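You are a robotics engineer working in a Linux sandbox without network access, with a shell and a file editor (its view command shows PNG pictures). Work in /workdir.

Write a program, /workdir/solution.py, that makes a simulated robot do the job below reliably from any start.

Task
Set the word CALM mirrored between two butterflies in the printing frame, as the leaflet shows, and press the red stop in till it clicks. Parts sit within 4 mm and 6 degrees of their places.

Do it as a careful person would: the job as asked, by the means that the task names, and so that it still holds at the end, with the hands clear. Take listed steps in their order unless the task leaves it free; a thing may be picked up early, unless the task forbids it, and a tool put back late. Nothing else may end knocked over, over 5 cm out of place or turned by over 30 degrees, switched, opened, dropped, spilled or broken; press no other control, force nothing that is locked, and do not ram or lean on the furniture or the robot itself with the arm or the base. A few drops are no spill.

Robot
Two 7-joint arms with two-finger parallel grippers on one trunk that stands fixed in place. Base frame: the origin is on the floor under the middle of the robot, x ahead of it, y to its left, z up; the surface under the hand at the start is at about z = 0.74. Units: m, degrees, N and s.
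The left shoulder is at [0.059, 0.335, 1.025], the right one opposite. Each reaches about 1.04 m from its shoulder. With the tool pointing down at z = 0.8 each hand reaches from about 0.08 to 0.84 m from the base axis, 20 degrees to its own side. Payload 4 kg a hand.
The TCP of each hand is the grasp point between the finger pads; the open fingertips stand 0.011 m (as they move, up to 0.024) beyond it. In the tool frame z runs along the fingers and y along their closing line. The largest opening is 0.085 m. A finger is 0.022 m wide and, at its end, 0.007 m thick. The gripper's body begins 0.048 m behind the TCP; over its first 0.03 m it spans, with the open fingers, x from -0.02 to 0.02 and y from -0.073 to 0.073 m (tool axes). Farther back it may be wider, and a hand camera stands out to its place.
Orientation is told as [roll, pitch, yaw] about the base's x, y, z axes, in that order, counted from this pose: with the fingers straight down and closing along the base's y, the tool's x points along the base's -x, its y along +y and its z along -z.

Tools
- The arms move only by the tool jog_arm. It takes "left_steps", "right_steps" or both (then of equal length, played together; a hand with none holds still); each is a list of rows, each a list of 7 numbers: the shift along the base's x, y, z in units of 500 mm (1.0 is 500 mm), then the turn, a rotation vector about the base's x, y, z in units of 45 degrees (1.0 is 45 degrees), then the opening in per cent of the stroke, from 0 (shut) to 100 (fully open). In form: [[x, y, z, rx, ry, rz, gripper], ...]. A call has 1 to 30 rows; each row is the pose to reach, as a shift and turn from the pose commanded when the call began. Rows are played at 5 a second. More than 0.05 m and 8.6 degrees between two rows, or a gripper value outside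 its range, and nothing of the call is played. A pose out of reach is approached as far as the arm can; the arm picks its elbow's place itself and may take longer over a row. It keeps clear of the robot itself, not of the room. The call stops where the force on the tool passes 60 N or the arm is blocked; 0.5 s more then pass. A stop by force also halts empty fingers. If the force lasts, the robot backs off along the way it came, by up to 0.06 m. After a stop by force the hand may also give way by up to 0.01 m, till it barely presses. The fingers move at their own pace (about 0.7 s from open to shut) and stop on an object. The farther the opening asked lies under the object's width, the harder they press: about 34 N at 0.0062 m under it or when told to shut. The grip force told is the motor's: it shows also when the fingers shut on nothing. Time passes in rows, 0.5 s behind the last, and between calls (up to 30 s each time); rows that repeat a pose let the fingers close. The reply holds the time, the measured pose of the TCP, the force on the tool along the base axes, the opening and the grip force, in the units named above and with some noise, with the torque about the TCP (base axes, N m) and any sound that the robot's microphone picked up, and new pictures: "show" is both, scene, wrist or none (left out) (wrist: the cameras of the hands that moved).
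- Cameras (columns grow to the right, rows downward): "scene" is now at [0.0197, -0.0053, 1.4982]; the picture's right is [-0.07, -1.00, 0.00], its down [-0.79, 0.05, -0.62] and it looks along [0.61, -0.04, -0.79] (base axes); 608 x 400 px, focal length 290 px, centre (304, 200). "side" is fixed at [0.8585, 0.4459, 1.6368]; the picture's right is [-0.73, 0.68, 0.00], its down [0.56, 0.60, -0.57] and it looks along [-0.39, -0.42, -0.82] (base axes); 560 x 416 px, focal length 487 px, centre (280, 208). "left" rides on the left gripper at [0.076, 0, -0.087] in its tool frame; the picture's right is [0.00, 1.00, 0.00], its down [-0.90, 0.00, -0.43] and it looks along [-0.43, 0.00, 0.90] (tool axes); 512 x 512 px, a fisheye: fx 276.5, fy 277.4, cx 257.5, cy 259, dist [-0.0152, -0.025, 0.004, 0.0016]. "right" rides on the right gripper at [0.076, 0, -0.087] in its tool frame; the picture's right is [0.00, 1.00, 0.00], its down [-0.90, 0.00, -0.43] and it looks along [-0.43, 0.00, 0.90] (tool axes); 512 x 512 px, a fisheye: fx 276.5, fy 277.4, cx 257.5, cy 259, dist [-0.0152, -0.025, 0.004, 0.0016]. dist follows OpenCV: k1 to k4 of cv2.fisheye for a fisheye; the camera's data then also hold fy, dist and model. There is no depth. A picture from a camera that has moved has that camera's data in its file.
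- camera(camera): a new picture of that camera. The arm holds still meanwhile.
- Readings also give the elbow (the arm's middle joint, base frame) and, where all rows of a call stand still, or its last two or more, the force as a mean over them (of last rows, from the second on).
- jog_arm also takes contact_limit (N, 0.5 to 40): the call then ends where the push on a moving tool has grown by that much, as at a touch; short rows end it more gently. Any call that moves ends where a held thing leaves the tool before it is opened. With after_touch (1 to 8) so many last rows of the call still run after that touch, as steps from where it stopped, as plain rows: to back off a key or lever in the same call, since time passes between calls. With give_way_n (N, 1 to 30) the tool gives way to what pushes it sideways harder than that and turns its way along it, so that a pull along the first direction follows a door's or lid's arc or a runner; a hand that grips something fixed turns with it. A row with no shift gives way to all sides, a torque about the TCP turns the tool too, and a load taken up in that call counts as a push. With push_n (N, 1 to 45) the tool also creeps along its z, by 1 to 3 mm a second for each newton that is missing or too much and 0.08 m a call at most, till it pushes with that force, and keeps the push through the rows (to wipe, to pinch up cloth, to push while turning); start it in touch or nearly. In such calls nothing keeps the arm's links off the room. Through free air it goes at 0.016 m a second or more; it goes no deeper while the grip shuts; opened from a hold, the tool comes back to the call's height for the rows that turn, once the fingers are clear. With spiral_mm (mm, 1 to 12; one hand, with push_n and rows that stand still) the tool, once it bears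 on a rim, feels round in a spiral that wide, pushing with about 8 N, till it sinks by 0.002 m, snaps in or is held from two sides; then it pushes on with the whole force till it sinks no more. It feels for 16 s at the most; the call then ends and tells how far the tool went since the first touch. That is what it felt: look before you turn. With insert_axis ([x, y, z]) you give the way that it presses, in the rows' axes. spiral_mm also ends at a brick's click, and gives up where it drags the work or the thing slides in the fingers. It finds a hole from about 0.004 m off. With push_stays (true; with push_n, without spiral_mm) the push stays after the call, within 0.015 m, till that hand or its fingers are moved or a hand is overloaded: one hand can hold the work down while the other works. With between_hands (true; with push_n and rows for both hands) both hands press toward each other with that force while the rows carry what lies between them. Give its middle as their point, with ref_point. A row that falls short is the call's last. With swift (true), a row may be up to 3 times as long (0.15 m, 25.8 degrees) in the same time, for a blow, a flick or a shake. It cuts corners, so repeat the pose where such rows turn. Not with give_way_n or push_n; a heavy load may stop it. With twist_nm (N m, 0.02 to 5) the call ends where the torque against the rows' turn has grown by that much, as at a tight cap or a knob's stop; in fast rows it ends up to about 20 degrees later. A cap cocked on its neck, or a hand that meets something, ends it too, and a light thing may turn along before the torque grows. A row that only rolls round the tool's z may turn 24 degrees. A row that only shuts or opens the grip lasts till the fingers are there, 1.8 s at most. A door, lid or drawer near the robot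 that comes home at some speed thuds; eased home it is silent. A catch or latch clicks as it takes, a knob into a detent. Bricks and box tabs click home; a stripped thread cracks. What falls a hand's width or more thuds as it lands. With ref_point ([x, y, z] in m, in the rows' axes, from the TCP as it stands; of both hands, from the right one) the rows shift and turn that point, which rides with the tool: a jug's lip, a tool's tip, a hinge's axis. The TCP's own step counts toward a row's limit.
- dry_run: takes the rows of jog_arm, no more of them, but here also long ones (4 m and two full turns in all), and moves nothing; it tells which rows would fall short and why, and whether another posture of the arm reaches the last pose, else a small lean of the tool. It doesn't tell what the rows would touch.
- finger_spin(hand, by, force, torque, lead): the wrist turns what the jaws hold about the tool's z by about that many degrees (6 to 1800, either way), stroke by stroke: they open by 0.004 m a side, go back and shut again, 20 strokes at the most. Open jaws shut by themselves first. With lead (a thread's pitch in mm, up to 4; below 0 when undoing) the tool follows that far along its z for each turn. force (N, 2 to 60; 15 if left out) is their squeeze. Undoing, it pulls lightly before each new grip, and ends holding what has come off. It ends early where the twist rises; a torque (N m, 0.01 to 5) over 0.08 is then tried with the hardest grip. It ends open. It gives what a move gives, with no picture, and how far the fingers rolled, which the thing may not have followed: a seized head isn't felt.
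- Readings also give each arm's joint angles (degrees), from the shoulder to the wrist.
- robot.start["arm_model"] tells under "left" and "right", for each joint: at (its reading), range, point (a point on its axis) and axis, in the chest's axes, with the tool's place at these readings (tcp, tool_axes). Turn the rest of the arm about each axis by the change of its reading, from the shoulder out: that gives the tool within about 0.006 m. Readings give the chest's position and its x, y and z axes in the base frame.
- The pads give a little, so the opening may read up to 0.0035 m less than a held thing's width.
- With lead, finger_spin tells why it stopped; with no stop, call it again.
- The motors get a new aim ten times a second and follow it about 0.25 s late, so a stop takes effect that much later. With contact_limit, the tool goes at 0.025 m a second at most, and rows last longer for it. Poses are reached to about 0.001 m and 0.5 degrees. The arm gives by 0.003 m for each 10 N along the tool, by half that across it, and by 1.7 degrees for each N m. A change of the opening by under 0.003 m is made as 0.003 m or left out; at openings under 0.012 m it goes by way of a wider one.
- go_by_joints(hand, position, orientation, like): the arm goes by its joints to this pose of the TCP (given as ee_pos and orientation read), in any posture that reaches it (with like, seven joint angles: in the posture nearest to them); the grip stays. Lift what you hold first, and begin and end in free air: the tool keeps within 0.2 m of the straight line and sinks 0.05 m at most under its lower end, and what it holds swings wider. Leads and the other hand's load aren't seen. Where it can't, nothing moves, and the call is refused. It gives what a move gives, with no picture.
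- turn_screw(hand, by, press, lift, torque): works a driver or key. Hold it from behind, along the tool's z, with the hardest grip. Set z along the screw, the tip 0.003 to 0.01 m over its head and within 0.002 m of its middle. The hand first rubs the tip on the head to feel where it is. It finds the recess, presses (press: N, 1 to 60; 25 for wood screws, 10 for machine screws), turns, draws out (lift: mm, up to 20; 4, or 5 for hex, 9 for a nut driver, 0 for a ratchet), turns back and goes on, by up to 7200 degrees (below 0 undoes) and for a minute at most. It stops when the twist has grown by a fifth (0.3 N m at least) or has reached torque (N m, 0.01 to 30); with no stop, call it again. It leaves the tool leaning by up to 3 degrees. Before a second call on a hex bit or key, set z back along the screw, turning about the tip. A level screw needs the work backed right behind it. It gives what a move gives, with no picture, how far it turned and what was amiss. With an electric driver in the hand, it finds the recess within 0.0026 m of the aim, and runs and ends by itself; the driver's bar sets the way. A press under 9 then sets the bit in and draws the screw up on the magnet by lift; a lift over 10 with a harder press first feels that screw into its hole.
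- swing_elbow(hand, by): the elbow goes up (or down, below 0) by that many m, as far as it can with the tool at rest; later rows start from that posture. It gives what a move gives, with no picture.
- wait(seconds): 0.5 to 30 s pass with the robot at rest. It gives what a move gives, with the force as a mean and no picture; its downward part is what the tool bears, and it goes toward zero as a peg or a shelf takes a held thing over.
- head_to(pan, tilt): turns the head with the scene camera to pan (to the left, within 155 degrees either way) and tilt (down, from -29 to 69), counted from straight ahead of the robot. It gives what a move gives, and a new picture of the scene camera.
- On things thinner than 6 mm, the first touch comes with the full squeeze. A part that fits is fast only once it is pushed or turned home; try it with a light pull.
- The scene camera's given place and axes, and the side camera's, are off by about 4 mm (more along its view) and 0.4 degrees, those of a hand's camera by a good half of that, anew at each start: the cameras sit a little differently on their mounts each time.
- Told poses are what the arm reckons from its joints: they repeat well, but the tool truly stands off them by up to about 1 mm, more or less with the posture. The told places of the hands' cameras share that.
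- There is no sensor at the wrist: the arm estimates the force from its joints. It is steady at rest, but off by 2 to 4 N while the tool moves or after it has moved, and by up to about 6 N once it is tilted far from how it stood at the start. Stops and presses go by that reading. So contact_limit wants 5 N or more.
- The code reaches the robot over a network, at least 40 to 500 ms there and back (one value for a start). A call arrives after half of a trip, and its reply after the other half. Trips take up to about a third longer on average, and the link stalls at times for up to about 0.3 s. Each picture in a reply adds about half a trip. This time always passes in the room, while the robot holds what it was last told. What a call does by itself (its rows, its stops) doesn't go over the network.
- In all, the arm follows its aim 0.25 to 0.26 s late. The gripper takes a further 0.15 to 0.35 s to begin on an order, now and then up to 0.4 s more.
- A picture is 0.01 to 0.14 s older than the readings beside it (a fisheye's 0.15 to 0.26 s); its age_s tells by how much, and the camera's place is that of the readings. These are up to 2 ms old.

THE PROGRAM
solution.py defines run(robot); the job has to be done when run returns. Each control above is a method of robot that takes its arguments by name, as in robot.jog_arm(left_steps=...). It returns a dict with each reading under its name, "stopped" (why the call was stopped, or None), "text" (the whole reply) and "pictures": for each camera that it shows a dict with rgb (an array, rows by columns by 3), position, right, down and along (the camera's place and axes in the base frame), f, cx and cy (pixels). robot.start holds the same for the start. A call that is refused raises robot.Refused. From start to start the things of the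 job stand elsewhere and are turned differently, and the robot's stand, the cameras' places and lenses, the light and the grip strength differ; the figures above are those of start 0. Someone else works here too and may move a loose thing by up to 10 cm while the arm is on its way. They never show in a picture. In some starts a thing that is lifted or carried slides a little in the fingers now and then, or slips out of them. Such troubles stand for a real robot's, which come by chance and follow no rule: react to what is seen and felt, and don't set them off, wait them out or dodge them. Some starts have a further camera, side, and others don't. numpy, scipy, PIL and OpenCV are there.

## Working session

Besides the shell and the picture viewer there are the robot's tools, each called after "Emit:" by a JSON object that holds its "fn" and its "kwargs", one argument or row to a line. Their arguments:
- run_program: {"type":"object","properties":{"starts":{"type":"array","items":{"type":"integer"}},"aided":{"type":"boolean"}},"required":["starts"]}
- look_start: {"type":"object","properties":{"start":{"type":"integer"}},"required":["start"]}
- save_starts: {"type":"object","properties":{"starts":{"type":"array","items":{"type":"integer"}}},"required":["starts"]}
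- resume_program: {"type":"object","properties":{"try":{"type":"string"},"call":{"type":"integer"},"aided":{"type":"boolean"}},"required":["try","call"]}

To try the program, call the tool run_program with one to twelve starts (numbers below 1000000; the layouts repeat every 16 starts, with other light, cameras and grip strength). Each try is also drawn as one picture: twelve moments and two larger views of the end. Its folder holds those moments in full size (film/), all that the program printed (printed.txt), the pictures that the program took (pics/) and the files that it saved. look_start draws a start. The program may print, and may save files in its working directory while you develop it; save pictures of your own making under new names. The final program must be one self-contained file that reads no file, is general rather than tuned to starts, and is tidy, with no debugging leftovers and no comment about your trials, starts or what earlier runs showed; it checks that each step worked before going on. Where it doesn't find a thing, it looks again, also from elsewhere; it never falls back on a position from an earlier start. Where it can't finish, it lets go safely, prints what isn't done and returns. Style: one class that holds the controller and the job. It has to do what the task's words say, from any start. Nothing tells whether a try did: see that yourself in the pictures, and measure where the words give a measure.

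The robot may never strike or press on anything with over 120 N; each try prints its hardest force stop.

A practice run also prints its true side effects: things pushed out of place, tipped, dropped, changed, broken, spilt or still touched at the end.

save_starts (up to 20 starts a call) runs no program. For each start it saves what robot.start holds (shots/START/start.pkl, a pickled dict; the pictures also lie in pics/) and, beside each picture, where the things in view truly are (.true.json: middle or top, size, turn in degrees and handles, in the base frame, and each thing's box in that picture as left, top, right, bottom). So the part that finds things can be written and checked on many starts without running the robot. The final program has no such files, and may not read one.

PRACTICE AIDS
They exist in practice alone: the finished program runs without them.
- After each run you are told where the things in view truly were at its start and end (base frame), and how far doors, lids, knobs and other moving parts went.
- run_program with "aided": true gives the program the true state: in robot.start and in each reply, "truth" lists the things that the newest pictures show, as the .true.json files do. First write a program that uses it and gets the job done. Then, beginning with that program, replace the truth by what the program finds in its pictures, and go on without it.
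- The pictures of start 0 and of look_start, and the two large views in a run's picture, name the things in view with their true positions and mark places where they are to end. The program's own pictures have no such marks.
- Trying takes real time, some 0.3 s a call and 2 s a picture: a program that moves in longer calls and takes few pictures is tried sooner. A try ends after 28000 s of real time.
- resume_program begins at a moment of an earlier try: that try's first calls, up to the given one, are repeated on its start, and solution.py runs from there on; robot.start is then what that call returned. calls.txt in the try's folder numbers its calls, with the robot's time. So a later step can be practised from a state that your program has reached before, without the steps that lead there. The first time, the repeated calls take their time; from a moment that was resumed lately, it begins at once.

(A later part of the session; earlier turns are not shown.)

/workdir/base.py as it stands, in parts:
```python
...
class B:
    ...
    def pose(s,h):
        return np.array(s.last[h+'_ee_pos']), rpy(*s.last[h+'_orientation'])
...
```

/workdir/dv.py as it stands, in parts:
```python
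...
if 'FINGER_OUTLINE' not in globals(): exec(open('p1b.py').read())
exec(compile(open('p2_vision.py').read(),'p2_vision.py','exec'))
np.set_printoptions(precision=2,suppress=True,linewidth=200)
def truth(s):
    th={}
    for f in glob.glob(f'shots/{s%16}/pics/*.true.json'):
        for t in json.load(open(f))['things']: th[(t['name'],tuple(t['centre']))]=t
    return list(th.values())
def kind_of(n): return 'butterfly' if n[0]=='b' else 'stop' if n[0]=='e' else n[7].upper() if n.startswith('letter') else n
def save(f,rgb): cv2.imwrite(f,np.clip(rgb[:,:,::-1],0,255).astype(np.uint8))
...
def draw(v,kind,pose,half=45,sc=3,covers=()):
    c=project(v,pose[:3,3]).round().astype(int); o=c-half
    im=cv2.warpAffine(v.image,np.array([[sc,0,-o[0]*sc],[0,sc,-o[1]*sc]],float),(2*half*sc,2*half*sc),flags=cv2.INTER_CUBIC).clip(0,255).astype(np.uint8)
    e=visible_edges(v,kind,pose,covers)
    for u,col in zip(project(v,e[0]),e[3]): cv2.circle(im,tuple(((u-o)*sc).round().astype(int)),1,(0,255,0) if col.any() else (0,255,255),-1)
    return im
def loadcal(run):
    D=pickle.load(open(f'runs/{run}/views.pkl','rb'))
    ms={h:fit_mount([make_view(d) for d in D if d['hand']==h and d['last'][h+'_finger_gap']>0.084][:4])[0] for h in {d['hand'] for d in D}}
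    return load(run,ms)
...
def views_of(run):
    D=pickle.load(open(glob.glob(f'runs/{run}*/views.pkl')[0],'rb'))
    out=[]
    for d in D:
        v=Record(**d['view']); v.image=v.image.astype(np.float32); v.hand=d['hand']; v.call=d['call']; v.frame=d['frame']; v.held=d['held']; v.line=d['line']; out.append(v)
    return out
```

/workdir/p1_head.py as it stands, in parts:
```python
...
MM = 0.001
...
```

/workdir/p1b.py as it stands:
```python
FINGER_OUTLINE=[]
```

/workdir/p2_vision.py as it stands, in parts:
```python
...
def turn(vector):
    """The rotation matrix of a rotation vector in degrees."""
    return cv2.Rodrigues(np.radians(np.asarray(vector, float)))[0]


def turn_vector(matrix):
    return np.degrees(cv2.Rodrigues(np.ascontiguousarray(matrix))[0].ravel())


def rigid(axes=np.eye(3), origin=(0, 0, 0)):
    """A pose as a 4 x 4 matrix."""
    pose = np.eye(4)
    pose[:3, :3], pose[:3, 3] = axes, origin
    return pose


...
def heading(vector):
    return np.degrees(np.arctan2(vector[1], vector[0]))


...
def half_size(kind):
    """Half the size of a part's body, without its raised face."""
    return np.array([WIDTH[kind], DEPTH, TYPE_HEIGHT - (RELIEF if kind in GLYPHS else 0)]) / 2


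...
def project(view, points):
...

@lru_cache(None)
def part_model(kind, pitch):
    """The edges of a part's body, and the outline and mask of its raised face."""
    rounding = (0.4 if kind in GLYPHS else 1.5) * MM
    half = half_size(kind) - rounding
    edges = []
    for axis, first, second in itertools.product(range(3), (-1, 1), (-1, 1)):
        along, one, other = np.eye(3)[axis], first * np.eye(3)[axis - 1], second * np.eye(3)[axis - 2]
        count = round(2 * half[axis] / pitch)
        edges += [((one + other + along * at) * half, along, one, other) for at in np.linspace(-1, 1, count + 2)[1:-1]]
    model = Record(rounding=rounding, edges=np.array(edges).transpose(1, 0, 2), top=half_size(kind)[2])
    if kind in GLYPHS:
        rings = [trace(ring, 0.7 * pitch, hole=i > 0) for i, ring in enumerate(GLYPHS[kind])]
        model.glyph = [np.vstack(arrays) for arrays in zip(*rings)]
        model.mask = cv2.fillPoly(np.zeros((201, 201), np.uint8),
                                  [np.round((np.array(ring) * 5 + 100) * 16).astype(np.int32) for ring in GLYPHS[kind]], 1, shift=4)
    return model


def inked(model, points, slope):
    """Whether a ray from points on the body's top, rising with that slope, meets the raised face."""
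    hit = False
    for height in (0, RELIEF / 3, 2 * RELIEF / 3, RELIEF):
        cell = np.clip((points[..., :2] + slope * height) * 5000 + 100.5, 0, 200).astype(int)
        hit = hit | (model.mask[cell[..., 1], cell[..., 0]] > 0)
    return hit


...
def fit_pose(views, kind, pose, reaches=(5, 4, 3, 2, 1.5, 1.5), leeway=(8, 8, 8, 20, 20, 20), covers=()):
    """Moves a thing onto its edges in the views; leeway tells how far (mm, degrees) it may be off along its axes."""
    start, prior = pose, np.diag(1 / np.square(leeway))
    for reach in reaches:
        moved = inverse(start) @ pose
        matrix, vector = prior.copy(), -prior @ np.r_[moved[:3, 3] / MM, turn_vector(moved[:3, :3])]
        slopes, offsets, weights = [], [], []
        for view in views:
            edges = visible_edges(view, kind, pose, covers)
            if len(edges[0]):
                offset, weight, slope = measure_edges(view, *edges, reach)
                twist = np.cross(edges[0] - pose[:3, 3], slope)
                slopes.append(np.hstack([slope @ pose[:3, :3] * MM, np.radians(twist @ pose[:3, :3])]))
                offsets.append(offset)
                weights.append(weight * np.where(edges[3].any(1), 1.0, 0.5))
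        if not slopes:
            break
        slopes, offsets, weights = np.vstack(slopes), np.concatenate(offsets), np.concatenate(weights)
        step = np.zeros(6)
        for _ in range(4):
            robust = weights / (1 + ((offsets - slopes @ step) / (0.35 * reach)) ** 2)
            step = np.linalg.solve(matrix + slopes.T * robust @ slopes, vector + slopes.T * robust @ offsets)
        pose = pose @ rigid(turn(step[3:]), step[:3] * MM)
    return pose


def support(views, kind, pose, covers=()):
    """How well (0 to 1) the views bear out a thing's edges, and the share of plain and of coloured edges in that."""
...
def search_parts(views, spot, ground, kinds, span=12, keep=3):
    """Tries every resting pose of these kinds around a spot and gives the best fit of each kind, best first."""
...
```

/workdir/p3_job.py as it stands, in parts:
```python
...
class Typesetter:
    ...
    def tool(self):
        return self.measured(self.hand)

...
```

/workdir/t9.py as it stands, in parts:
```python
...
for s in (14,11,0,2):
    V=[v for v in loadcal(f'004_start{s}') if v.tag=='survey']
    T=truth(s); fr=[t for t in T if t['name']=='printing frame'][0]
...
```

Emit:
{"fn": "run_program", "kwargs": {
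  "starts": [3,9],
  "aided": true
}}

```text
start 3: the program ran to its end; ended at 398 s after 206 calls; force stops 0; side effects: type stop is still touched; picture: runs/009_start3/film.png
truly, at the start (base frame, m): printing frame middle [0.657, 0.018, 0.75], turned -2.0 degrees; butterfly ornament middle [0.619, 0.201, 0.758], turned 56.0 degrees; letter m block middle [0.652, 0.359, 0.758], turned -103.0 degrees; letter l block middle [0.76, -0.27, 0.758], turned 166.0 degrees; letter a block middle [0.712, 0.166, 0.758], turned 103.0 degrees; letter c block middle [0.59, -0.379, 0.758], turned -34.0 degrees; butterfly ornament middle [0.583, -0.253, 0.758], turned 12.0 degrees; end stop middle [0.631, -0.44, 0.757], turned -89.0 degrees; sorts board middle [0.679, -0.358, 0.743], turned -89.0 degrees; letter p block middle [0.735, -0.382, 0.758], turned -85.0 degrees; type board middle [0.697, 0.25, 0.743], turned -95.0 degrees; letter e block middle [0.748, 0.265, 0.758], turned -100.0 degrees
truly, at the end (base frame, m): printing frame middle [0.657, 0.018, 0.75], turned -2.0 degrees; butterfly ornament middle [0.58, 0.021, 0.762], turned -2.0 degrees; letter m block middle [0.612, 0.02, 0.762], turned -2.0 degrees; letter l block middle [0.638, 0.019, 0.762], turned -2.0 degrees; letter a block middle [0.661, 0.018, 0.762], turned -2.0 degrees; letter c block middle [0.687, 0.017, 0.762], turned -2.0 degrees; butterfly ornament middle [0.716, 0.017, 0.762], turned -2.0 degrees; end stop middle [0.742, 0.015, 0.785], turned 179.0 degrees; wood type leaflet middle [0.954, -0.1, 0.873], turned -97.0 degrees; type board middle [0.697, 0.25, 0.743], turned -95.0 degrees; letter e block middle [0.748, 0.265, 0.758], turned -100.0 degrees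; sorts board middle [0.679, -0.358, 0.743], turned -89.0 degrees; letter p block middle [0.735, -0.382, 0.758], turned -85.0 degrees
stop: the stop didn't go into the slot
Traceback (most recent call last):
  File "solution.py", line 1167, in run
    _run(_Spy(robot))
    ~~~~^^^^^^^^^^^^^
  File "solution.py", line 1135, in run
    Typesetter(robot).run()
    ~~~~~~~~~~~~~~~~~~~~~^^
  File "solution.py", line 1130, in run
    self.set_next()
    ~~~~~~~~~~~~~^^
  File "solution.py", line 1110, in set_next
    self.insert()
    ~~~~~~~~~~~^^
  File "solution.py", line 1081, in insert
    raise RuntimeError(f"the {kind} didn't go into the slot")
RuntimeError: the stop didn't go into the slot

time [398.2, 206] cpu 34

start 9: the program ran to its end; ended at 415 s after 216 calls; force stops 0; side effects: none; picture: runs/009_start9/film.png
truly, at the start (base frame, m): printing frame middle [0.645, 0.011, 0.75], turned 116.0 degrees; butterfly ornament middle [0.562, 0.22, 0.758], turned 108.0 degrees; letter m block middle [0.758, 0.166, 0.752], turned 25.0 degrees; letter l block middle [0.546, -0.358, 0.758], turned -87.0 degrees; letter a block middle [0.657, 0.389, 0.758], turned -135.0 degrees; letter c block middle [0.677, -0.274, 0.758], turned 11.0 degrees; butterfly ornament middle [0.616, -0.296, 0.758], turned 57.0 degrees; end stop middle [0.589, -0.406, 0.757], turned -79.0 degrees; type board middle [0.636, 0.292, 0.743], turned -90.0 degrees; letter e block middle [0.686, 0.312, 0.758], turned -95.0 degrees; sorts board middle [0.623, -0.318, 0.743], turned -79.0 degrees; letter p block middle [0.681, -0.331, 0.758], turned -75.0 degrees; wood type leaflet middle [0.905, 0.104, 0.873], turned -91.0 degrees
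truly, at the end (base frame, m): printing frame middle [0.645, 0.01, 0.75], turned 116.0 degrees; butterfly ornament middle [0.62, 0.063, 0.762], turned 116.0 degrees; letter m block middle [0.665, -0.03, 0.762], turned 116.0 degrees; letter l block middle [0.654, -0.007, 0.762], turned 116.0 degrees; letter a block middle [0.644, 0.014, 0.762], turned 116.0 degrees; letter c block middle [0.632, 0.037, 0.762], turned 116.0 degrees; butterfly ornament middle [0.679, -0.059, 0.762], turned 116.0 degrees; end stop middle [0.608, 0.088, 0.763], turned -65.0 degrees; sorts board middle [0.623, -0.318, 0.743], turned -79.0 degrees; type board middle [0.636, 0.292, 0.743], turned -90.0 degrees; letter p block middle [0.681, -0.331, 0.758], turned -75.0 degrees; letter e block middle [0.686, 0.312, 0.758], turned -95.0 degrees
time [415.2, 216] cpu 36
```

```bash
cd /workdir && for r in runs/009*; do grep -v '   \. \|found\|snap\|dry\|^   \|frame\|last look' $r/log.txt | cut -c1-160 | tail -42; grep -i 'click\|sound\|hear' $r/log.txt | cut -c1-400; done
```

```text
[141 282s] seated False [-1.   -0.16  3.38]
[145 287s] check C 0.73* [688.65  17.68 760.  ] yaw -0.2 tilt 9 [ 1.66  0.68 -0.98] [ 4.85 -7.41  1.79]
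[145 287s] ===== butterfly 0 287.000
[150 295s] plan right True 1.180 0.048 grip [0. 1. 0.] [ 0.34  0.   -0.94] [-8.04  0.   24.86] [0.72 0.02 0.76]
[152 301s] grasp at [ 585.17 -252.79  754.33]
[159 312s] held 0.670 0.730 [ 0.42  0.03 -3.93] [0.09 2.45 0.02]
[161 316s] above [ 2.85 -0.49 12.07] lowest 3.938
[162 317s] entry [ 3.04 -0.18 10.37]
[163 319s] lowered False [3.12 0.32 5.87]
[164 321s] above [ 3.24 -0.08 13.77] lowest 3.938
[165 322s] entry [ 2.94 -0.28 11.07]
[166 324s] lowered False [2.93 0.22 5.97]
[167 326s] above [ 2.94 -0.18 13.97] lowest 3.938
[168 327s] entry [ 2.81  0.73 12.57]
[169 329s] lowered False [2.82 0.51 5.27]
[170 331s] slid [-1.15  0.71  5.48]
[172 334s] seated False [-0.65  0.66  4.18]
[176 339s] check butterfly 0.76* [717.12  16.68 759.81] yaw -1.1 tilt 1 [ 0.9   0.61 -0.95] [1.25 0.61 0.58]
[176 339s] ===== stop 0 339.300
[181 348s] plan right True 1.312 0.048 grip [0. 1. 0.] [ 0.34  0.   -0.94] [ 1.39  0.   23.36] [0.74 0.02 0.76]
[184 356s] grasp at [ 632.3  -437.68  753.49]
[192 374s] held 0.562 0.582 [ 2.66 -0.17  2.51] [  0.   -41.79  -0.01]
[194 378s] above [ 0.15 -0.09 12.88] lowest 5.593
[195 380s] entry [ 0.89 -0.03 10.76]
[196 381s] lowered False [ 1.3  -0.36  8.06]
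[197 383s] above [ 0.9  -0.23 12.96] lowest 5.593
[198 384s] entry [ 0.9  -0.31 11.56]
[199 386s] lowered False [ 1.6  -0.31  6.96]
[200 388s] above [ 0.89  0.17 13.56] lowest 5.593
[201 389s] entry [ 0.97  0.78 11.16]
[202 391s] lowered False [1.37 0.59 7.96]
[203 393s] above [ 0.98  0.28 13.16] lowest 5.593
[204 395s] entry [ 1.   -0.32 11.16]
[205 397s] lowered False [ 1.71 -0.5   7.36]
[206 398s] TROUBLE the stop didn't go into the slot
[206 398s] Traceback (most recent call last):
  File "solution.py", line 1167, in run
  File "solution.py", line 1135, in run
  File "solution.py", line 1130, in run
  File "solution.py", line 1110, in set_next
  File "solution.py", line 1081, in insert
RuntimeError: the stop didn't go into the slot
[121 244s] entry [ 3.09 -0.41 10.52]
[122 246s] lowered False [ 3.45 -0.36  1.72]
[123 248s] slid [-0.22 -0.3   1.82]
[125 250s] seated False [-0.04 -0.34 -0.98]
[129 255s] check A 0.82* [642.95  14.93 759.92] yaw 116.0 tilt 5 [ 0.98  0.35 -1.49] [ 3.53 -3.21  0.49]
[129 255s] ===== C 0 255.300
[135 268s] plan right True 0.551 0.048 grip [-0. -1. -0.] [ 0.  0. -1.] [ 1.    0.   25.02] [0.63 0.04 0.76]
[137 275s] grasp at [ 676.59 -272.93  756.14]
[144 288s] held 0.761 0.763 [ 0.87 -0.11 -0.62] [-0.04  0.14  0.05]
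[146 291s] above [ 2.54 -0.42 12.65] lowest 0
[147 292s] entry [ 3.84 -0.28 11.35]
[148 295s] lowered False [3.56 0.3  1.35]
[149 297s] slid [-0.33  0.04  0.55]
[151 299s] seated False [-0.32 -0.05 -0.65]
[155 304s] check C 0.82* [631.86  38.58 760.24] yaw 115.8 tilt 0 [-0.16 -0.3  -0.49] [ 0.17  0.12 -0.15]
[155 304s] ===== butterfly 0 304.100
[161 316s] plan left True 0.000 0.048 grip [0. 1. 0.] [ 0.  0. -1.] [ 0.    0.   25.02] [0.62 0.06 0.76]
[163 320s] grasp at [562.9  220.38 755.37]
[170 332s] held 0.687 0.710 [-0.55  0.01 -0.3 ] [-0.08  1.94 -0.03]
[172 335s] above [ 2.76 -0.13 12.97] lowest 0
[173 336s] entry [ 2.63  0.05 10.87]
[174 339s] lowered False [3.43 0.02 1.37]
[175 341s] slid [-0.55 -0.36  1.68]
[177 343s] seated False [-0.06 -0.13 -0.53]
[181 348s] check butterfly 0.78* [620.25  63.94 759.68] yaw 115.5 tilt 0 [ 0.76 -0.17 -1.69] [-0.1   0.21 -0.09]
[181 348s] ===== stop 0 348.300
[187 360s] plan right True 0.799 0.048 grip [0. 1. 0.] [ 0.17  0.   -0.98] [ 3.11  0.   23.16] [0.61 0.09 0.76]
[190 368s] grasp at [ 588.53 -402.15  753.33]
[197 381s] held 0.691 0.692 [-1.11 -0.08  0.11] [-0.02 -0.09  0.02]
[199 384s] above [ 1.82 -0.62 14.53] lowest 0
[200 385s] entry [ 1.86 -0.53 14.23]
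[201 389s] lowered False [ 2.78  0.59 -0.38]
[202 390s] seated True [ 2.83  0.54 -0.38]
[203 392s] EXP [ 2.65  0.63 -0.38] [-2.1, 1.9, 3.3] False
[204 393s] EXP [ 2.69  0.63 -0.38] [-2.4, 1.6, 4.5] False
[205 394s] EXP [ 2.65  0.63 -0.38] [-3.0, 1.3, 6.0] False
[206 396s] EXP [ 2.65  0.63 -0.38] [-3.4, 0.8, 7.3] False
[207 397s] EXP [ 2.65  0.59 -0.48] [-3.9, 0.5, 8.6] False
[208 398s] EXP [ 2.65  0.59 -0.48] [-4.4, 0.1, 10.0] False
[209 400s] EXP [ 2.65  0.59 -0.48] [-4.9, -0.4, 11.3] False
[210 401s] EXP [ 2.65  0.59 -0.48] [-5.6, -0.8, 12.6] False
[214 406s] check stop 0.60 [606.66  88.58 760.46] yaw 117.0 tilt 5 [ 2.33  0.3  -1.46] [2.32 3.95 0.96]
```

```bash
cd /workdir && grep 'snap\|held\|grasp at\|last look\|=====\|found' runs/009_start3/log.txt | tail -24 | cut -c1-200; cat > t13.py <<'E'
from dv import *
ims=[]
for run in ('009_start3','009_start9'):
    V=views_of(run)
    hv=[v for v in V if v.held]
    for v in (hv[-3],hv[-1]):
        ims.append(draw(v,v.held['kind'],v.tool@v.held['pose'],80,2))
    v=[v for v in V if 0.04<v.gap<0.06][-1]
    im=v.image[180:340,180:340]; ims.append(cv2.resize(im,None,fx=2,fy=2,interpolation=cv2.INTER_CUBIC))
    v=V[-1]; im=v.image[150:470,100:420]; ims.append(im)
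save('v/a.png',np.vstack([np.hstack(ims[:4]),np.hstack(ims[4:])]))
E
python3 t13.py
```

```text
[134 270s] held 0.788 0.798 [-0.05 -0.07 -3.82] [-0.01  0.1  -0.03]
[145 287s] snap 34
[145 287s] ===== butterfly 0 287.000
[147 290s] snap 35
[149 295s] snap 36
[149 295s]   found ['butterfly 0.85* [ 584.39 -253.05  753.86] yaw 11.7 tilt 1']
[152 301s] snap 37
[152 301s] last look butterfly 0.81* [ 584.83 -253.06  754.42] yaw 11.6 tilt 1 [ 0.45 -0.    0.56]
[152 301s] grasp at [ 585.17 -252.79  754.33]
[157 310s] snap 38
[159 312s] snap 39
[159 312s] held 0.670 0.730 [ 0.42  0.03 -3.93] [0.09 2.45 0.02]
[176 339s] snap 40
[176 339s] ===== stop 0 339.300
[178 344s] snap 41
[180 348s] snap 42
[180 348s]   found ['stop 0.72* [ 632.33 -439.95  754.44] yaw 91.8 tilt 2']
[180 348s]   found ['A 0.36 [ 696.57 -469.88  753.11] yaw -59.5 tilt 86', 'butterfly 0.32 [ 694.35 -468.98  758.46] yaw -174.6 tilt 96']
[184 356s] snap 43
[184 356s] last look stop 0.82* [ 632.28 -438.    753.91] yaw 90.5 tilt 3 [-0.05  1.95 -0.53]
[184 356s] grasp at [ 632.3  -437.68  753.49]
[190 372s] snap 44
[192 374s] snap 45
[192 374s] held 0.562 0.582 [ 2.66 -0.17  2.51] [  0.   -41.79  -0.01]
```

View /workdir/v/a.png

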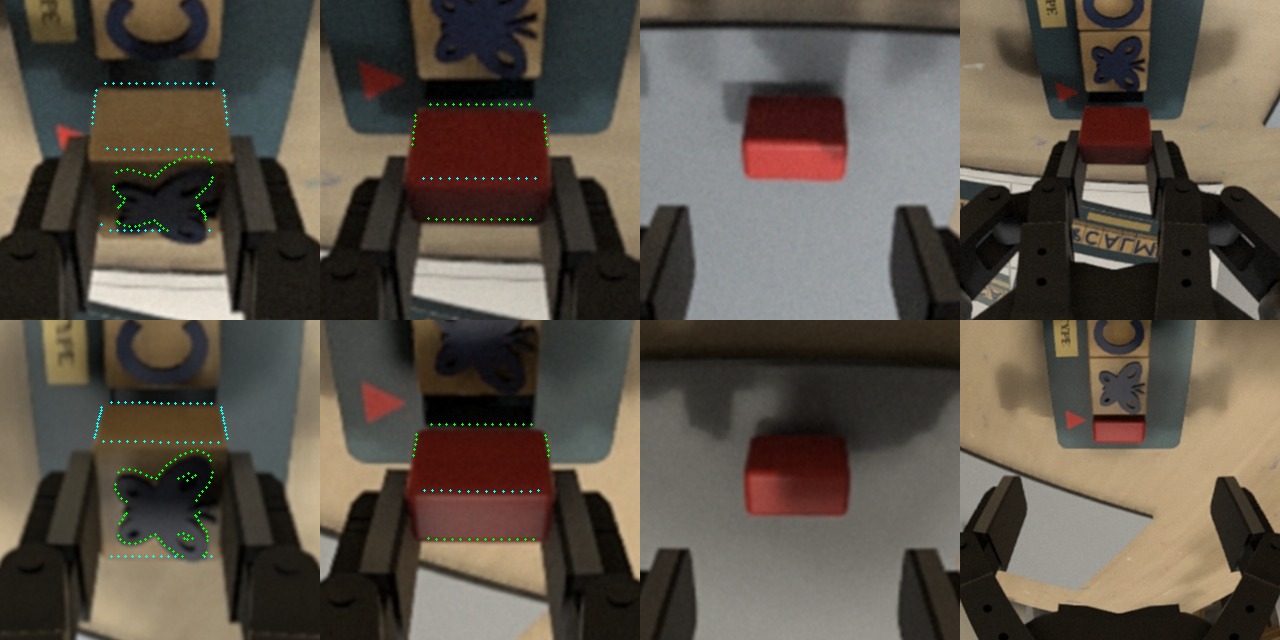

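```bash
cd /workdir && cp p2_vision.py p2_old.py && python3 - <<'E'
s=open('p2_vision.py').read()
s=s.replace('''    start, prior = pose, np.diag(1 / np.square(leeway))''','''    start, prior = pose, np.diag(1 / np.square([*leeway, BLOOM]))''')
s=s.replace('''turn_vector(moved[:3, :3])]
        slopes''','''turn_vector(moved[:3, :3]), 0]
        slopes''')
s=s.replace('''np.radians(twist @ pose[:3, :3])]))''','''np.radians(twist @ pose[:3, :3]), np.sign(edges[3].sum(1, keepdims=True))]))''')
s=s.replace("step = np.zeros(6)","step = np.zeros(7)")
s=s.replace("pose = pose @ rigid(turn(step[3:]), step[:3] * MM)","pose = pose @ rigid(turn(step[3:6]), step[:3] * MM); LAST[:]=step")
open('p2_vision.py','w').write(s)
E
cat > t14.py <<'E'
from dv import *
import dv
dv.LAST=[0]
for run,s in (('009_start3',3),('009_start9',9)):
  V=views_of(run)
  T=[t for t in truth(s) if t['size'][0]<0.05]
  for i,v in enumerate(V):
    if v.gap<0.04:
        continue
    for t in T:
        c=np.array(t['centre']); k=kind_of(t['name']); c[2]=round(c[2]*500)/500-0.002 if k!='stop' else 0.7575
        if np.linalg.norm(v.tool[:2,3]-c[:2])<0.05 and v.tool[2,3]<0.9:
            p0=rigid(turn(t['yaw']*Z),c); out=[]
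            for b in (1e-4,0.5):
                dv.BLOOM=b
                q=fit_pose([v],k,p0,leeway=(8,8,8,.01,.01,5)); out.append((q[:3,3]-c)*1000)
            print(s,i,v.hand,k,'tool yaw %.0f'%heading(-v.tool[:,0]),*out,'%.2f'%dv.LAST[6])
E
python3 t14.py
```

```text
3 8 left butterfly tool yaw 7 [ 0.15  0.32 -1.37] [-0.08  0.28 -0.85] -0.16
3 9 left butterfly tool yaw 97 [-0.64  0.8  -0.97] [-0.63  0.71 -0.78] -0.07
3 10 left butterfly tool yaw 56 [-0.43  0.56 -1.12] [-0.56  0.34 -0.6 ] -0.18
3 13 left M tool yaw 23 [ 0.   -0.16 -0.27] [-0.33 -0.3   0.64] -0.24
3 14 left M tool yaw 113 [-0.57  0.09 -0.96] [-0.37 -0.34  0.12] -0.23
3 15 left M tool yaw 78 [-0.21 -0.24 -0.58] [-0.3  -0.71  0.43] -0.27
3 19 right L tool yaw -15 [ 0.44 -0.38 -0.58] [-0.01 -0.29  0.11] -0.35
3 20 right L tool yaw -105 [ 1.48 -0.83 -0.93] [ 1.42 -0.46 -0.08] -0.26
3 21 right L tool yaw 166 [ 1.3  -0.98 -1.22] [ 1.39 -1.01 -1.03] -0.27
3 24 left A tool yaw 6 [ 0.27 -0.51 -1.11] [ 0.   -0.54 -0.51] -0.18
3 25 left A tool yaw 96 [-0.38  0.21 -1.33] [-0.38  0.16 -1.22] -0.03
3 26 left A tool yaw 103 [-0.48  0.2  -1.29] [-0.48  0.17 -1.23] -0.02
3 29 right C tool yaw -25 [-0.39  0.31 -0.28] [-0.87  0.53  0.95] -0.43
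3 30 right C tool yaw -115 [1.18 0.48 0.1 ] [1.37 0.97 1.1 ] -0.33
3 31 right C tool yaw -34 [ 0.2   0.4  -0.01] [-0.21  0.68  0.69] -0.32
3 35 right butterfly tool yaw -12 [ 0.79  0.01 -0.96] [ 0.51  0.06 -0.24] -0.23
3 36 right butterfly tool yaw -102 [ 1.47  0.04 -1.68] [ 1.57  0.44 -0.79] -0.27
3 37 right butterfly tool yaw 11 [ 1.99  0.07 -1.55] [ 0.91 -0.12 -0.45] -0.49
3 41 right stop tool yaw -31 [ 2.16 -0.34 -5.3 ] [ 2.16 -0.34 -5.3 ] 0.00
3 42 right stop tool yaw -121 [ 0.68 -1.17 -5.53] [ 0.68 -1.17 -5.53] 0.00
3 43 right stop tool yaw 92 [ 1.21  2.45 -4.11] [ 1.21  2.45 -4.11] 0.00
9 8 right butterfly tool yaw -16 [ 0.32  0.68 -1.43] [-0.11  0.78 -0.49] -0.28
9 9 right butterfly tool yaw -107 [-0.57  0.22 -1.29] [-0.48  0.52 -0.64] -0.21
9 10 right butterfly tool yaw -123 [-0.66  0.33 -0.66] [-0.5   0.58 -0.09] -0.22
9 14 left M tool yaw 7 [ 0.73  0.15 -0.1 ] [-0.33  0.11  1.46] -0.50
9 15 left M tool yaw 96 [ 0.65  0.95 -1.46] [0.42 0.27 0.3 ] -0.37
9 16 right M tool yaw -156 [-1.21  1.23  1.65] [-1.25  1.22  2.25] -0.18
9 20 right L tool yaw -23 [ 0.44  0.56 -1.67] [-0.14  0.83 -0.28] -0.40
9 21 right L tool yaw -113 [-0.76  0.64 -1.28] [-0.59  1.01 -0.26] -0.31
9 22 right L tool yaw -88 [-0.58  0.26 -1.34] [-0.6   0.65 -0.42] -0.35
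9 26 left A tool yaw 26 [ 1.58  0.17 -0.99] [ 1.11 -0.04  0.14] -0.27
9 27 left A tool yaw 116 [ 0.02  1.48 -2.99] [ 0.13  1.21 -2.42] -0.09
9 28 left A tool yaw -136 [ 0.06 -0.65 -0.78] [ 0.41 -0.31  0.27] -0.32
9 32 right C tool yaw -15 [-0.13  1.27 -0.87] [-0.59  1.38  0.14] -0.35
9 33 right C tool yaw -105 [-0.43  0.94 -0.28] [-0.37  1.29  0.56] -0.31
9 34 right C tool yaw -169 [-0.49  1.09  0.23] [-0.34  1.12  0.53] -0.10
9 38 left butterfly tool yaw 8 [ 1.65  0.16 -1.17] [ 1.17  0.1  -0.05] -0.35
9 39 left butterfly tool yaw 98 [ 0.67  0.74 -1.04] [ 0.7   0.57 -0.65] -0.13
9 40 left butterfly tool yaw 108 [ 0.76  0.57 -1.03] [ 0.8   0.44 -0.75] -0.09
9 44 right stop tool yaw -28 [ 1.95  0.49 -5.79] [ 1.95  0.49 -5.79] 0.00
9 45 right stop tool yaw -118 [-1.09 -0.67 -6.05] [-1.09 -0.67 -6.05] 0.00
9 46 right stop tool yaw 102 [-0.59  4.15 -5.04] [-0.59  4.15 -5.04] 0.00
```

```bash
cd /workdir && grep -A4 'grasp at' runs/009_start3/log.txt | cut -c1-150 | tail -19; grep -h -A4 'end stop' shots/3/pics/000_scene.true.json | head -20; cat > t15.py <<'E'
from dv import *
ims=[]
def zoom(v,c,half,sc):
    o=np.round(c).astype(int)-half
    im=cv2.warpAffine(v.image,np.array([[sc,0,-o[0]*sc],[0,sc,-o[1]*sc]],float),(2*half*sc,2*half*sc),flags=cv2.INTER_CUBIC)
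    return 255*(im.clip(0,255)/255)**0.6
for run,ids,c in (('009_start3',(41,42,43),(.631,-.44,.757)),('009_start9',(44,45,46),(.589,-.406,.757))):
    V=views_of(run)
    for i in ids: ims.append(zoom(V[i],project(V[i],np.array(c)),40,4))
    v=[v for v in V if v.held][-1]; ims.append(zoom(v,project(v,(v.tool@v.held['pose'])[:3,3]),53,3)[:320,:320])
    ims[-1]=np.pad(ims[-1],((0,2),(0,2),(0,0)))
save('v/a.png',np.vstack([np.hstack(ims[:4]),np.hstack(ims[4:])]))
E
python3 t15.py
```

```text
[107 222s]    . l 18  [660.9  18.  815.6] [ 0.1  0.  -1.7] F [-0.2  0.4  1.1] gap 30.0 q [ 42  33  77 141]  
--
[127 258s] grasp at [ 590.56 -378.86  755.25]
[128 261s]    . r 9 {'contact_limit': 7} [ 589.1 -377.4  778.8] [ -0.2  -9.1 -34.5] F [-0.4 -0.6  0.2] gap 47.9 q [ 96  41  39 114]  
[129 263s]    . r 2  [ 589.  -377.5  778.8] [ -0.2  -9.1 -34.5] F [-0.4 -0.6  0.2] gap 30.0 q [ 96  41  39 114]  
[130 265s]    . r 6  [ 589.1 -377.6  819.1] [ -0.2  -9.1 -34.5] F [ 0.6 -0.9 -0.8] gap 30.0 q [ 95  38  44 118]  
[131 268s]    . r 15  [695.5  17.8 855. ] [  0.  -10.4  -1.9] F [-0.3 -0.7 -0.8] gap 30.0 q [ 40  40  74 133]  
--
[152 301s] grasp at [ 585.17 -252.79  754.33]
[153 304s]    . r 9 {'contact_limit': 7} [ 577.1 -253.7  778.2] [  0.7 -20.3  11.3] F [-1.1 -0.9  1.1] gap 47.9 q [112  66  16 124]  
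[154 305s]    . r 2  [ 577.  -253.6  777.7] [  0.7 -20.2  11.3] F [-1.3 -0.7  1.2] gap 30.4 q [112  66  16 124]  
[155 307s]    . r 6  [ 576.9 -253.9  818.7] [  0.7 -20.3  11.3] F [ 0.2 -0.4 -0.9] gap 30.0 q [110  58  24 132]  
[156 310s]    . r 12  [694.6  18.4 854.9] [  0.  -20.2  -1.7] F [-0.5 -1.2 -0.2] gap 30.0 q [ 57  48  60 121]  
--
[184 356s] grasp at [ 632.3  -437.68  753.49]
[185 359s]    . r 10 {'contact_limit': 7} [ 631.8 -433.9  775.3] [ -1.5 -18.4  91.2] F [-0.2  0.5  1.3] gap 48.3 q [ 71 -31  62 -51]  
[186 361s]    . r 2  [ 631.7 -434.1  775.7] [ -1.5 -18.4  90.8] F [0.  1.  1.4] gap 30.4 q [ 71 -31  62 -52]  
[187 363s]    . r 6  [ 631.6 -434.7  815.8] [ -1.5 -18.3  90.9] F [1.3 0.  0.7] gap 30.4 q [ 70 -30  67 -54]  
[188 368s]    . r 20  [ 667.1 -181.2  841.7] [   6.5   12.1 -119.2] F [ 0.4  0.2 -0.3] gap 30.4 q [79 10 43 41]  
{"time_s": 0.0, "things": [{"name": "printing frame", "centre": [0.657, 0.018, 0.75], "size": [0.218, 0.08, 0.02], "yaw": -2.0, "tilt": 0, "foot_top_z": [0.74, 0.76], "box": [277, 175, 302, 226]}, {"name": "butterfly ornament", "centre": [0.619, 0.201, 0.758], "size": [0.034, 0.03, 0.023], "yaw": 56.0, "tilt": 0, "foot_top_z": [0.746, 0.769], "box": [229, 201, 243, 215]}, {"name": "letter m block", "centre": [0.652, 0.359, 0.758], "size": [0.031, 0.03, 0.023], "yaw": -103.0, "tilt": 0, "foot_top_z": [0.746, 0.769], "box": [184, 196, 198, 208]}, {"name": "letter l block", "centre": [0.76, -0.27, 0.758], "size": [0.02, 0.03, 0.023], "yaw": 166.0, "tilt": 0, "foot_top_z": [0.746, 0.769], "box": [361, 170, 371, 178]}, {"name": "letter a block", "centre": [0.712, 0.166, 0.758], "size": [0.027, 0.03, 0.023], "yaw": 103.0, "tilt": 0, "foot_top_z": [0.746, 0.769], "box": [244, 182, 253, 193]}, {"name": "letter c block", "centre": [0.59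, -0.379, 0.758], "size": [0.024, 0.03, 0.023], "yaw": -34.0, "tilt": 0, "foot_top_z": [0.746, 0.769], "box": [401, 203, 413, 214]}, {"name": "butterfly ornament", "centre": [0.583, -0.253, 0.758], "size": [0.034, 0.03, 0.023], "yaw": 12.0, "tilt": 0, "foot_top_z": [0.746, 0.769], "box": [364, 205, 377, 218]}, {"name": "end stop", "centre": [0.631, -0.44, 0.757], "size": [0.016, 0.03, 0.023], "yaw": -89.0, "tilt": 0, "foot_top_z": [0.746, 0.769], "box": [417, 193, 425, 203]}, {"name": "sorts board", "centre": [0.679, -0.358, 0.743], "size": [0.22, 0.22, 0.006], "yaw": -89.0, "tilt": 0, "foot_top_z": [0.74, 0.746], "box": [359, 169, 434, 218]}, {"name": "letter p block", "centre": [0.735, -0.382, 0.758], "size": [0.026, 0.03, 0.023], "yaw": -85.0, "tilt": 0, "foot_top_z": [0.746, 0.769], "box": [393, 173, 402, 183]}, {"name": "type board", "centre": [0.697, 0.25, 0.743], "size": [0.22, 0.22, 0.006], "yaw": -95.0, "tilt": 0, "foot_top_z": [0.74, 0.746], "box": [186, 171, 260, 220]}, {"name": "letter e block", "centre": [0.748, 0.265, 0.758], "size": [0.022, 0.03, 0.023], "yaw": -100.0, "tilt": 0, "foot_top_z": [0.746, 0.769], "box": [218, 176, 227, 186]}]}
```

View /workdir/v/a.png

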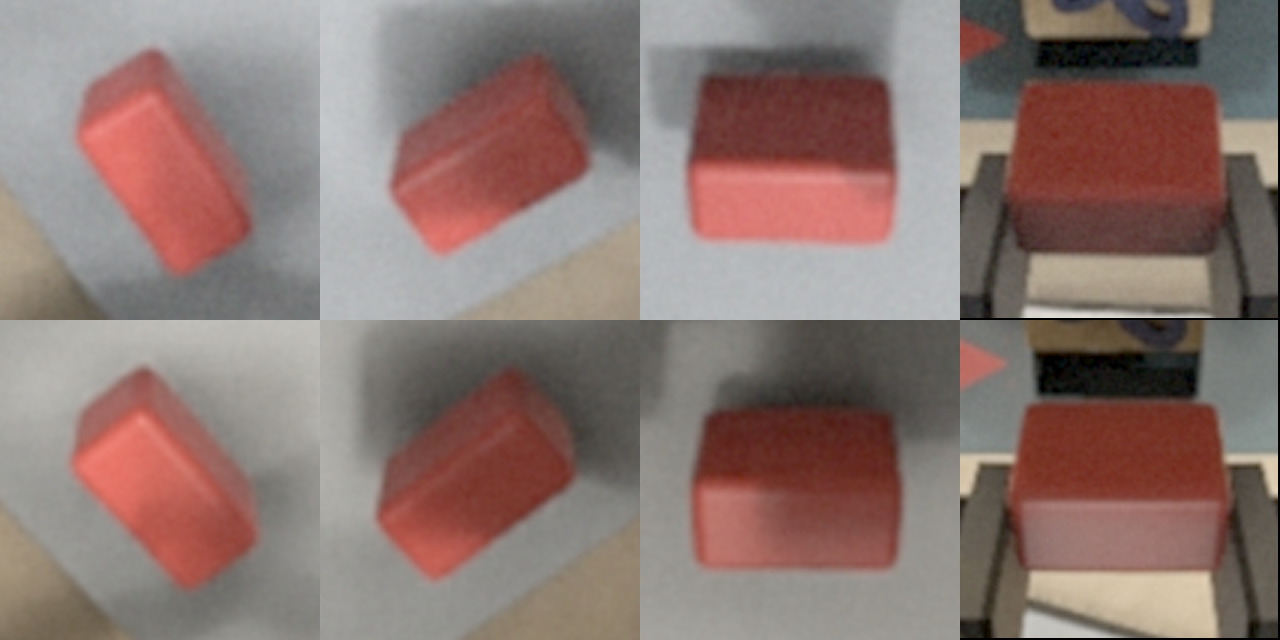

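```bash
cd /workdir && cat > t16.py <<'E'
from dv import *
import dv
dv.LAST=[0]; dv.BLOOM=0.5
data=[]
for run,ids,c,yaw in (('009_start3',(41,42,43),(.631,-.44,.7575),-89),('009_start9',(44,45,46),(.589,-.406,.7575),-79)):
    V=views_of(run)
    for i in ids: data.append((V[i],rigid(turn(yaw*Z),c)))
for s in (0,2):
    V=[v for v in loadcal(f'004_start{s}') if v.tag=='end stop']; t=[t for t in truth(s) if t['name']=='end stop'][0]
    f=search_parts(V,np.array(t['centre']),0.743,['stop'])[0]
    R=f.pose[:3,:3]; R=turn(heading(R[:,1])*Z)@turn(-90*Z)@turn(90*Y)
    for v in V: data.append((v,rigid(R,np.r_[f.pose[:2,3],0.754])))
src=open('p2_vision.py').read()
base=dv.half_size
for rd in (1.0,1.5,2.2):
  for sh in ((0,0,0),(.2,.2,.2),(.35,.35,.35),(.5,.5,.5),(.3,.5,.3),(.5,.3,.3),(.3,.3,.6)):
    a=src.index('@lru_cache(None)\ndef part_model'); b=src.index('def inked')
    exec(src[a:b].replace('else 1.5)','else %f)'%rd).replace('half = half_size(kind) - rounding','half = half_size(kind) - rounding - np.array(%s)*MM'%(sh,)),dv.__dict__)
    zs=[];sc=[]
    for v,p in data:
        lee=(8,8,8,.01,.01,5) if p[2,2]>0.5 else (8,8,8,5,.01,.01)
        q=fit_pose([v],'stop',p,leeway=lee); zs.append((q[2,3]-p[2,3])*1000); sc.append(support([v],'stop',q).coloured)
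    print(rd,sh,np.array(zs),'%.3f'%np.mean(sc))
E
python3 t16.py
```

```text
1.0 (0, 0, 0) [-6.93 -7.26 -4.91 -7.28 -7.88 -6.2  -7.56 -7.03 -8.37 -8.39] 0.849
1.0 (0.2, 0.2, 0.2) [-3.95 -4.28 -2.96 -4.46 -4.62 -3.8  -4.74 -4.24 -5.49 -5.46] 0.859
1.0 (0.35, 0.35, 0.35) [-1.72 -2.02 -1.42 -2.22 -2.25 -1.99 -2.7  -2.13 -3.31 -3.34] 0.863
1.0 (0.5, 0.5, 0.5) [ 0.48  0.17  0.12 -0.08 -0.04 -0.24 -0.59  0.01 -1.06 -1.17] 0.860
1.0 (0.3, 0.5, 0.3) [-1.31 -1.58 -0.8  -1.79 -2.18 -1.5  -2.36 -1.9  -2.95 -3.11] 0.849
1.0 (0.5, 0.3, 0.3) [-1.28 -1.43 -1.4  -1.6  -1.66 -1.81 -2.58 -2.09 -3.15 -3.42] 0.858
1.0 (0.3, 0.3, 0.6) [-1.64 -1.93 -1.17 -2.11 -2.12 -1.82 -1.86 -1.44 -2.5  -2.25] 0.849
1.5 (0, 0, 0) [-5.3  -5.53 -4.11 -5.79 -6.05 -5.04 -5.77 -5.39 -6.55 -6.63] 0.865
1.5 (0.2, 0.2, 0.2) [-2.23 -2.51 -2.01 -2.84 -2.81 -2.6  -3.14 -2.62 -3.65 -3.83] 0.867
1.5 (0.35, 0.35, 0.35) [-0.05 -0.26 -0.43 -0.61 -0.5  -0.81 -1.   -0.6  -1.51 -1.65] 0.868
1.5 (0.5, 0.5, 0.5) [2.18 1.96 1.11 1.64 1.72 0.94 1.07 1.46 0.64 0.48] 0.863
1.5 (0.3, 0.5, 0.3) [ 0.38  0.11  0.02 -0.25 -0.38 -0.3  -0.6  -0.17 -1.16 -1.44] 0.863
1.5 (0.5, 0.3, 0.3) [ 0.45  0.23 -0.43  0.05  0.05 -0.79 -0.93 -0.66 -1.47 -1.77] 0.856
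1.5 (0.3, 0.3, 0.6) [ 0.06 -0.21 -0.16 -0.49 -0.29 -0.62 -0.13  0.12 -0.6  -0.66] 0.846
2.2 (0, 0, 0) [-2.87 -2.94 -2.63 -3.36 -3.29 -3.25 -3.64 -3.31 -4.03 -4.52] 0.870
2.2 (0.2, 0.2, 0.2) [ 0.17  0.01 -0.57 -0.44 -0.25 -0.97 -0.84 -0.56 -1.14 -1.68] 0.869
2.2 (0.35, 0.35, 0.35) [2.38 2.25 0.89 1.85 1.97 0.69 1.27 1.54 1.06 0.56] 0.860
2.2 (0.5, 0.5, 0.5) [4.66 4.46 2.31 4.11 4.25 2.11 3.4  3.6  3.25 2.67] 0.849
2.2 (0.3, 0.5, 0.3) [2.73 2.76 1.51 2.14 2.28 1.4  1.61 1.89 1.36 0.73] 0.870
2.2 (0.5, 0.3, 0.3) [3.22 2.64 0.77 2.33 2.58 0.24 1.28 1.5  1.12 0.39] 0.840
2.2 (0.3, 0.3, 0.6) [2.28 2.3  0.89 1.89 2.07 0.47 1.97 1.9  1.68 1.44] 0.834
```

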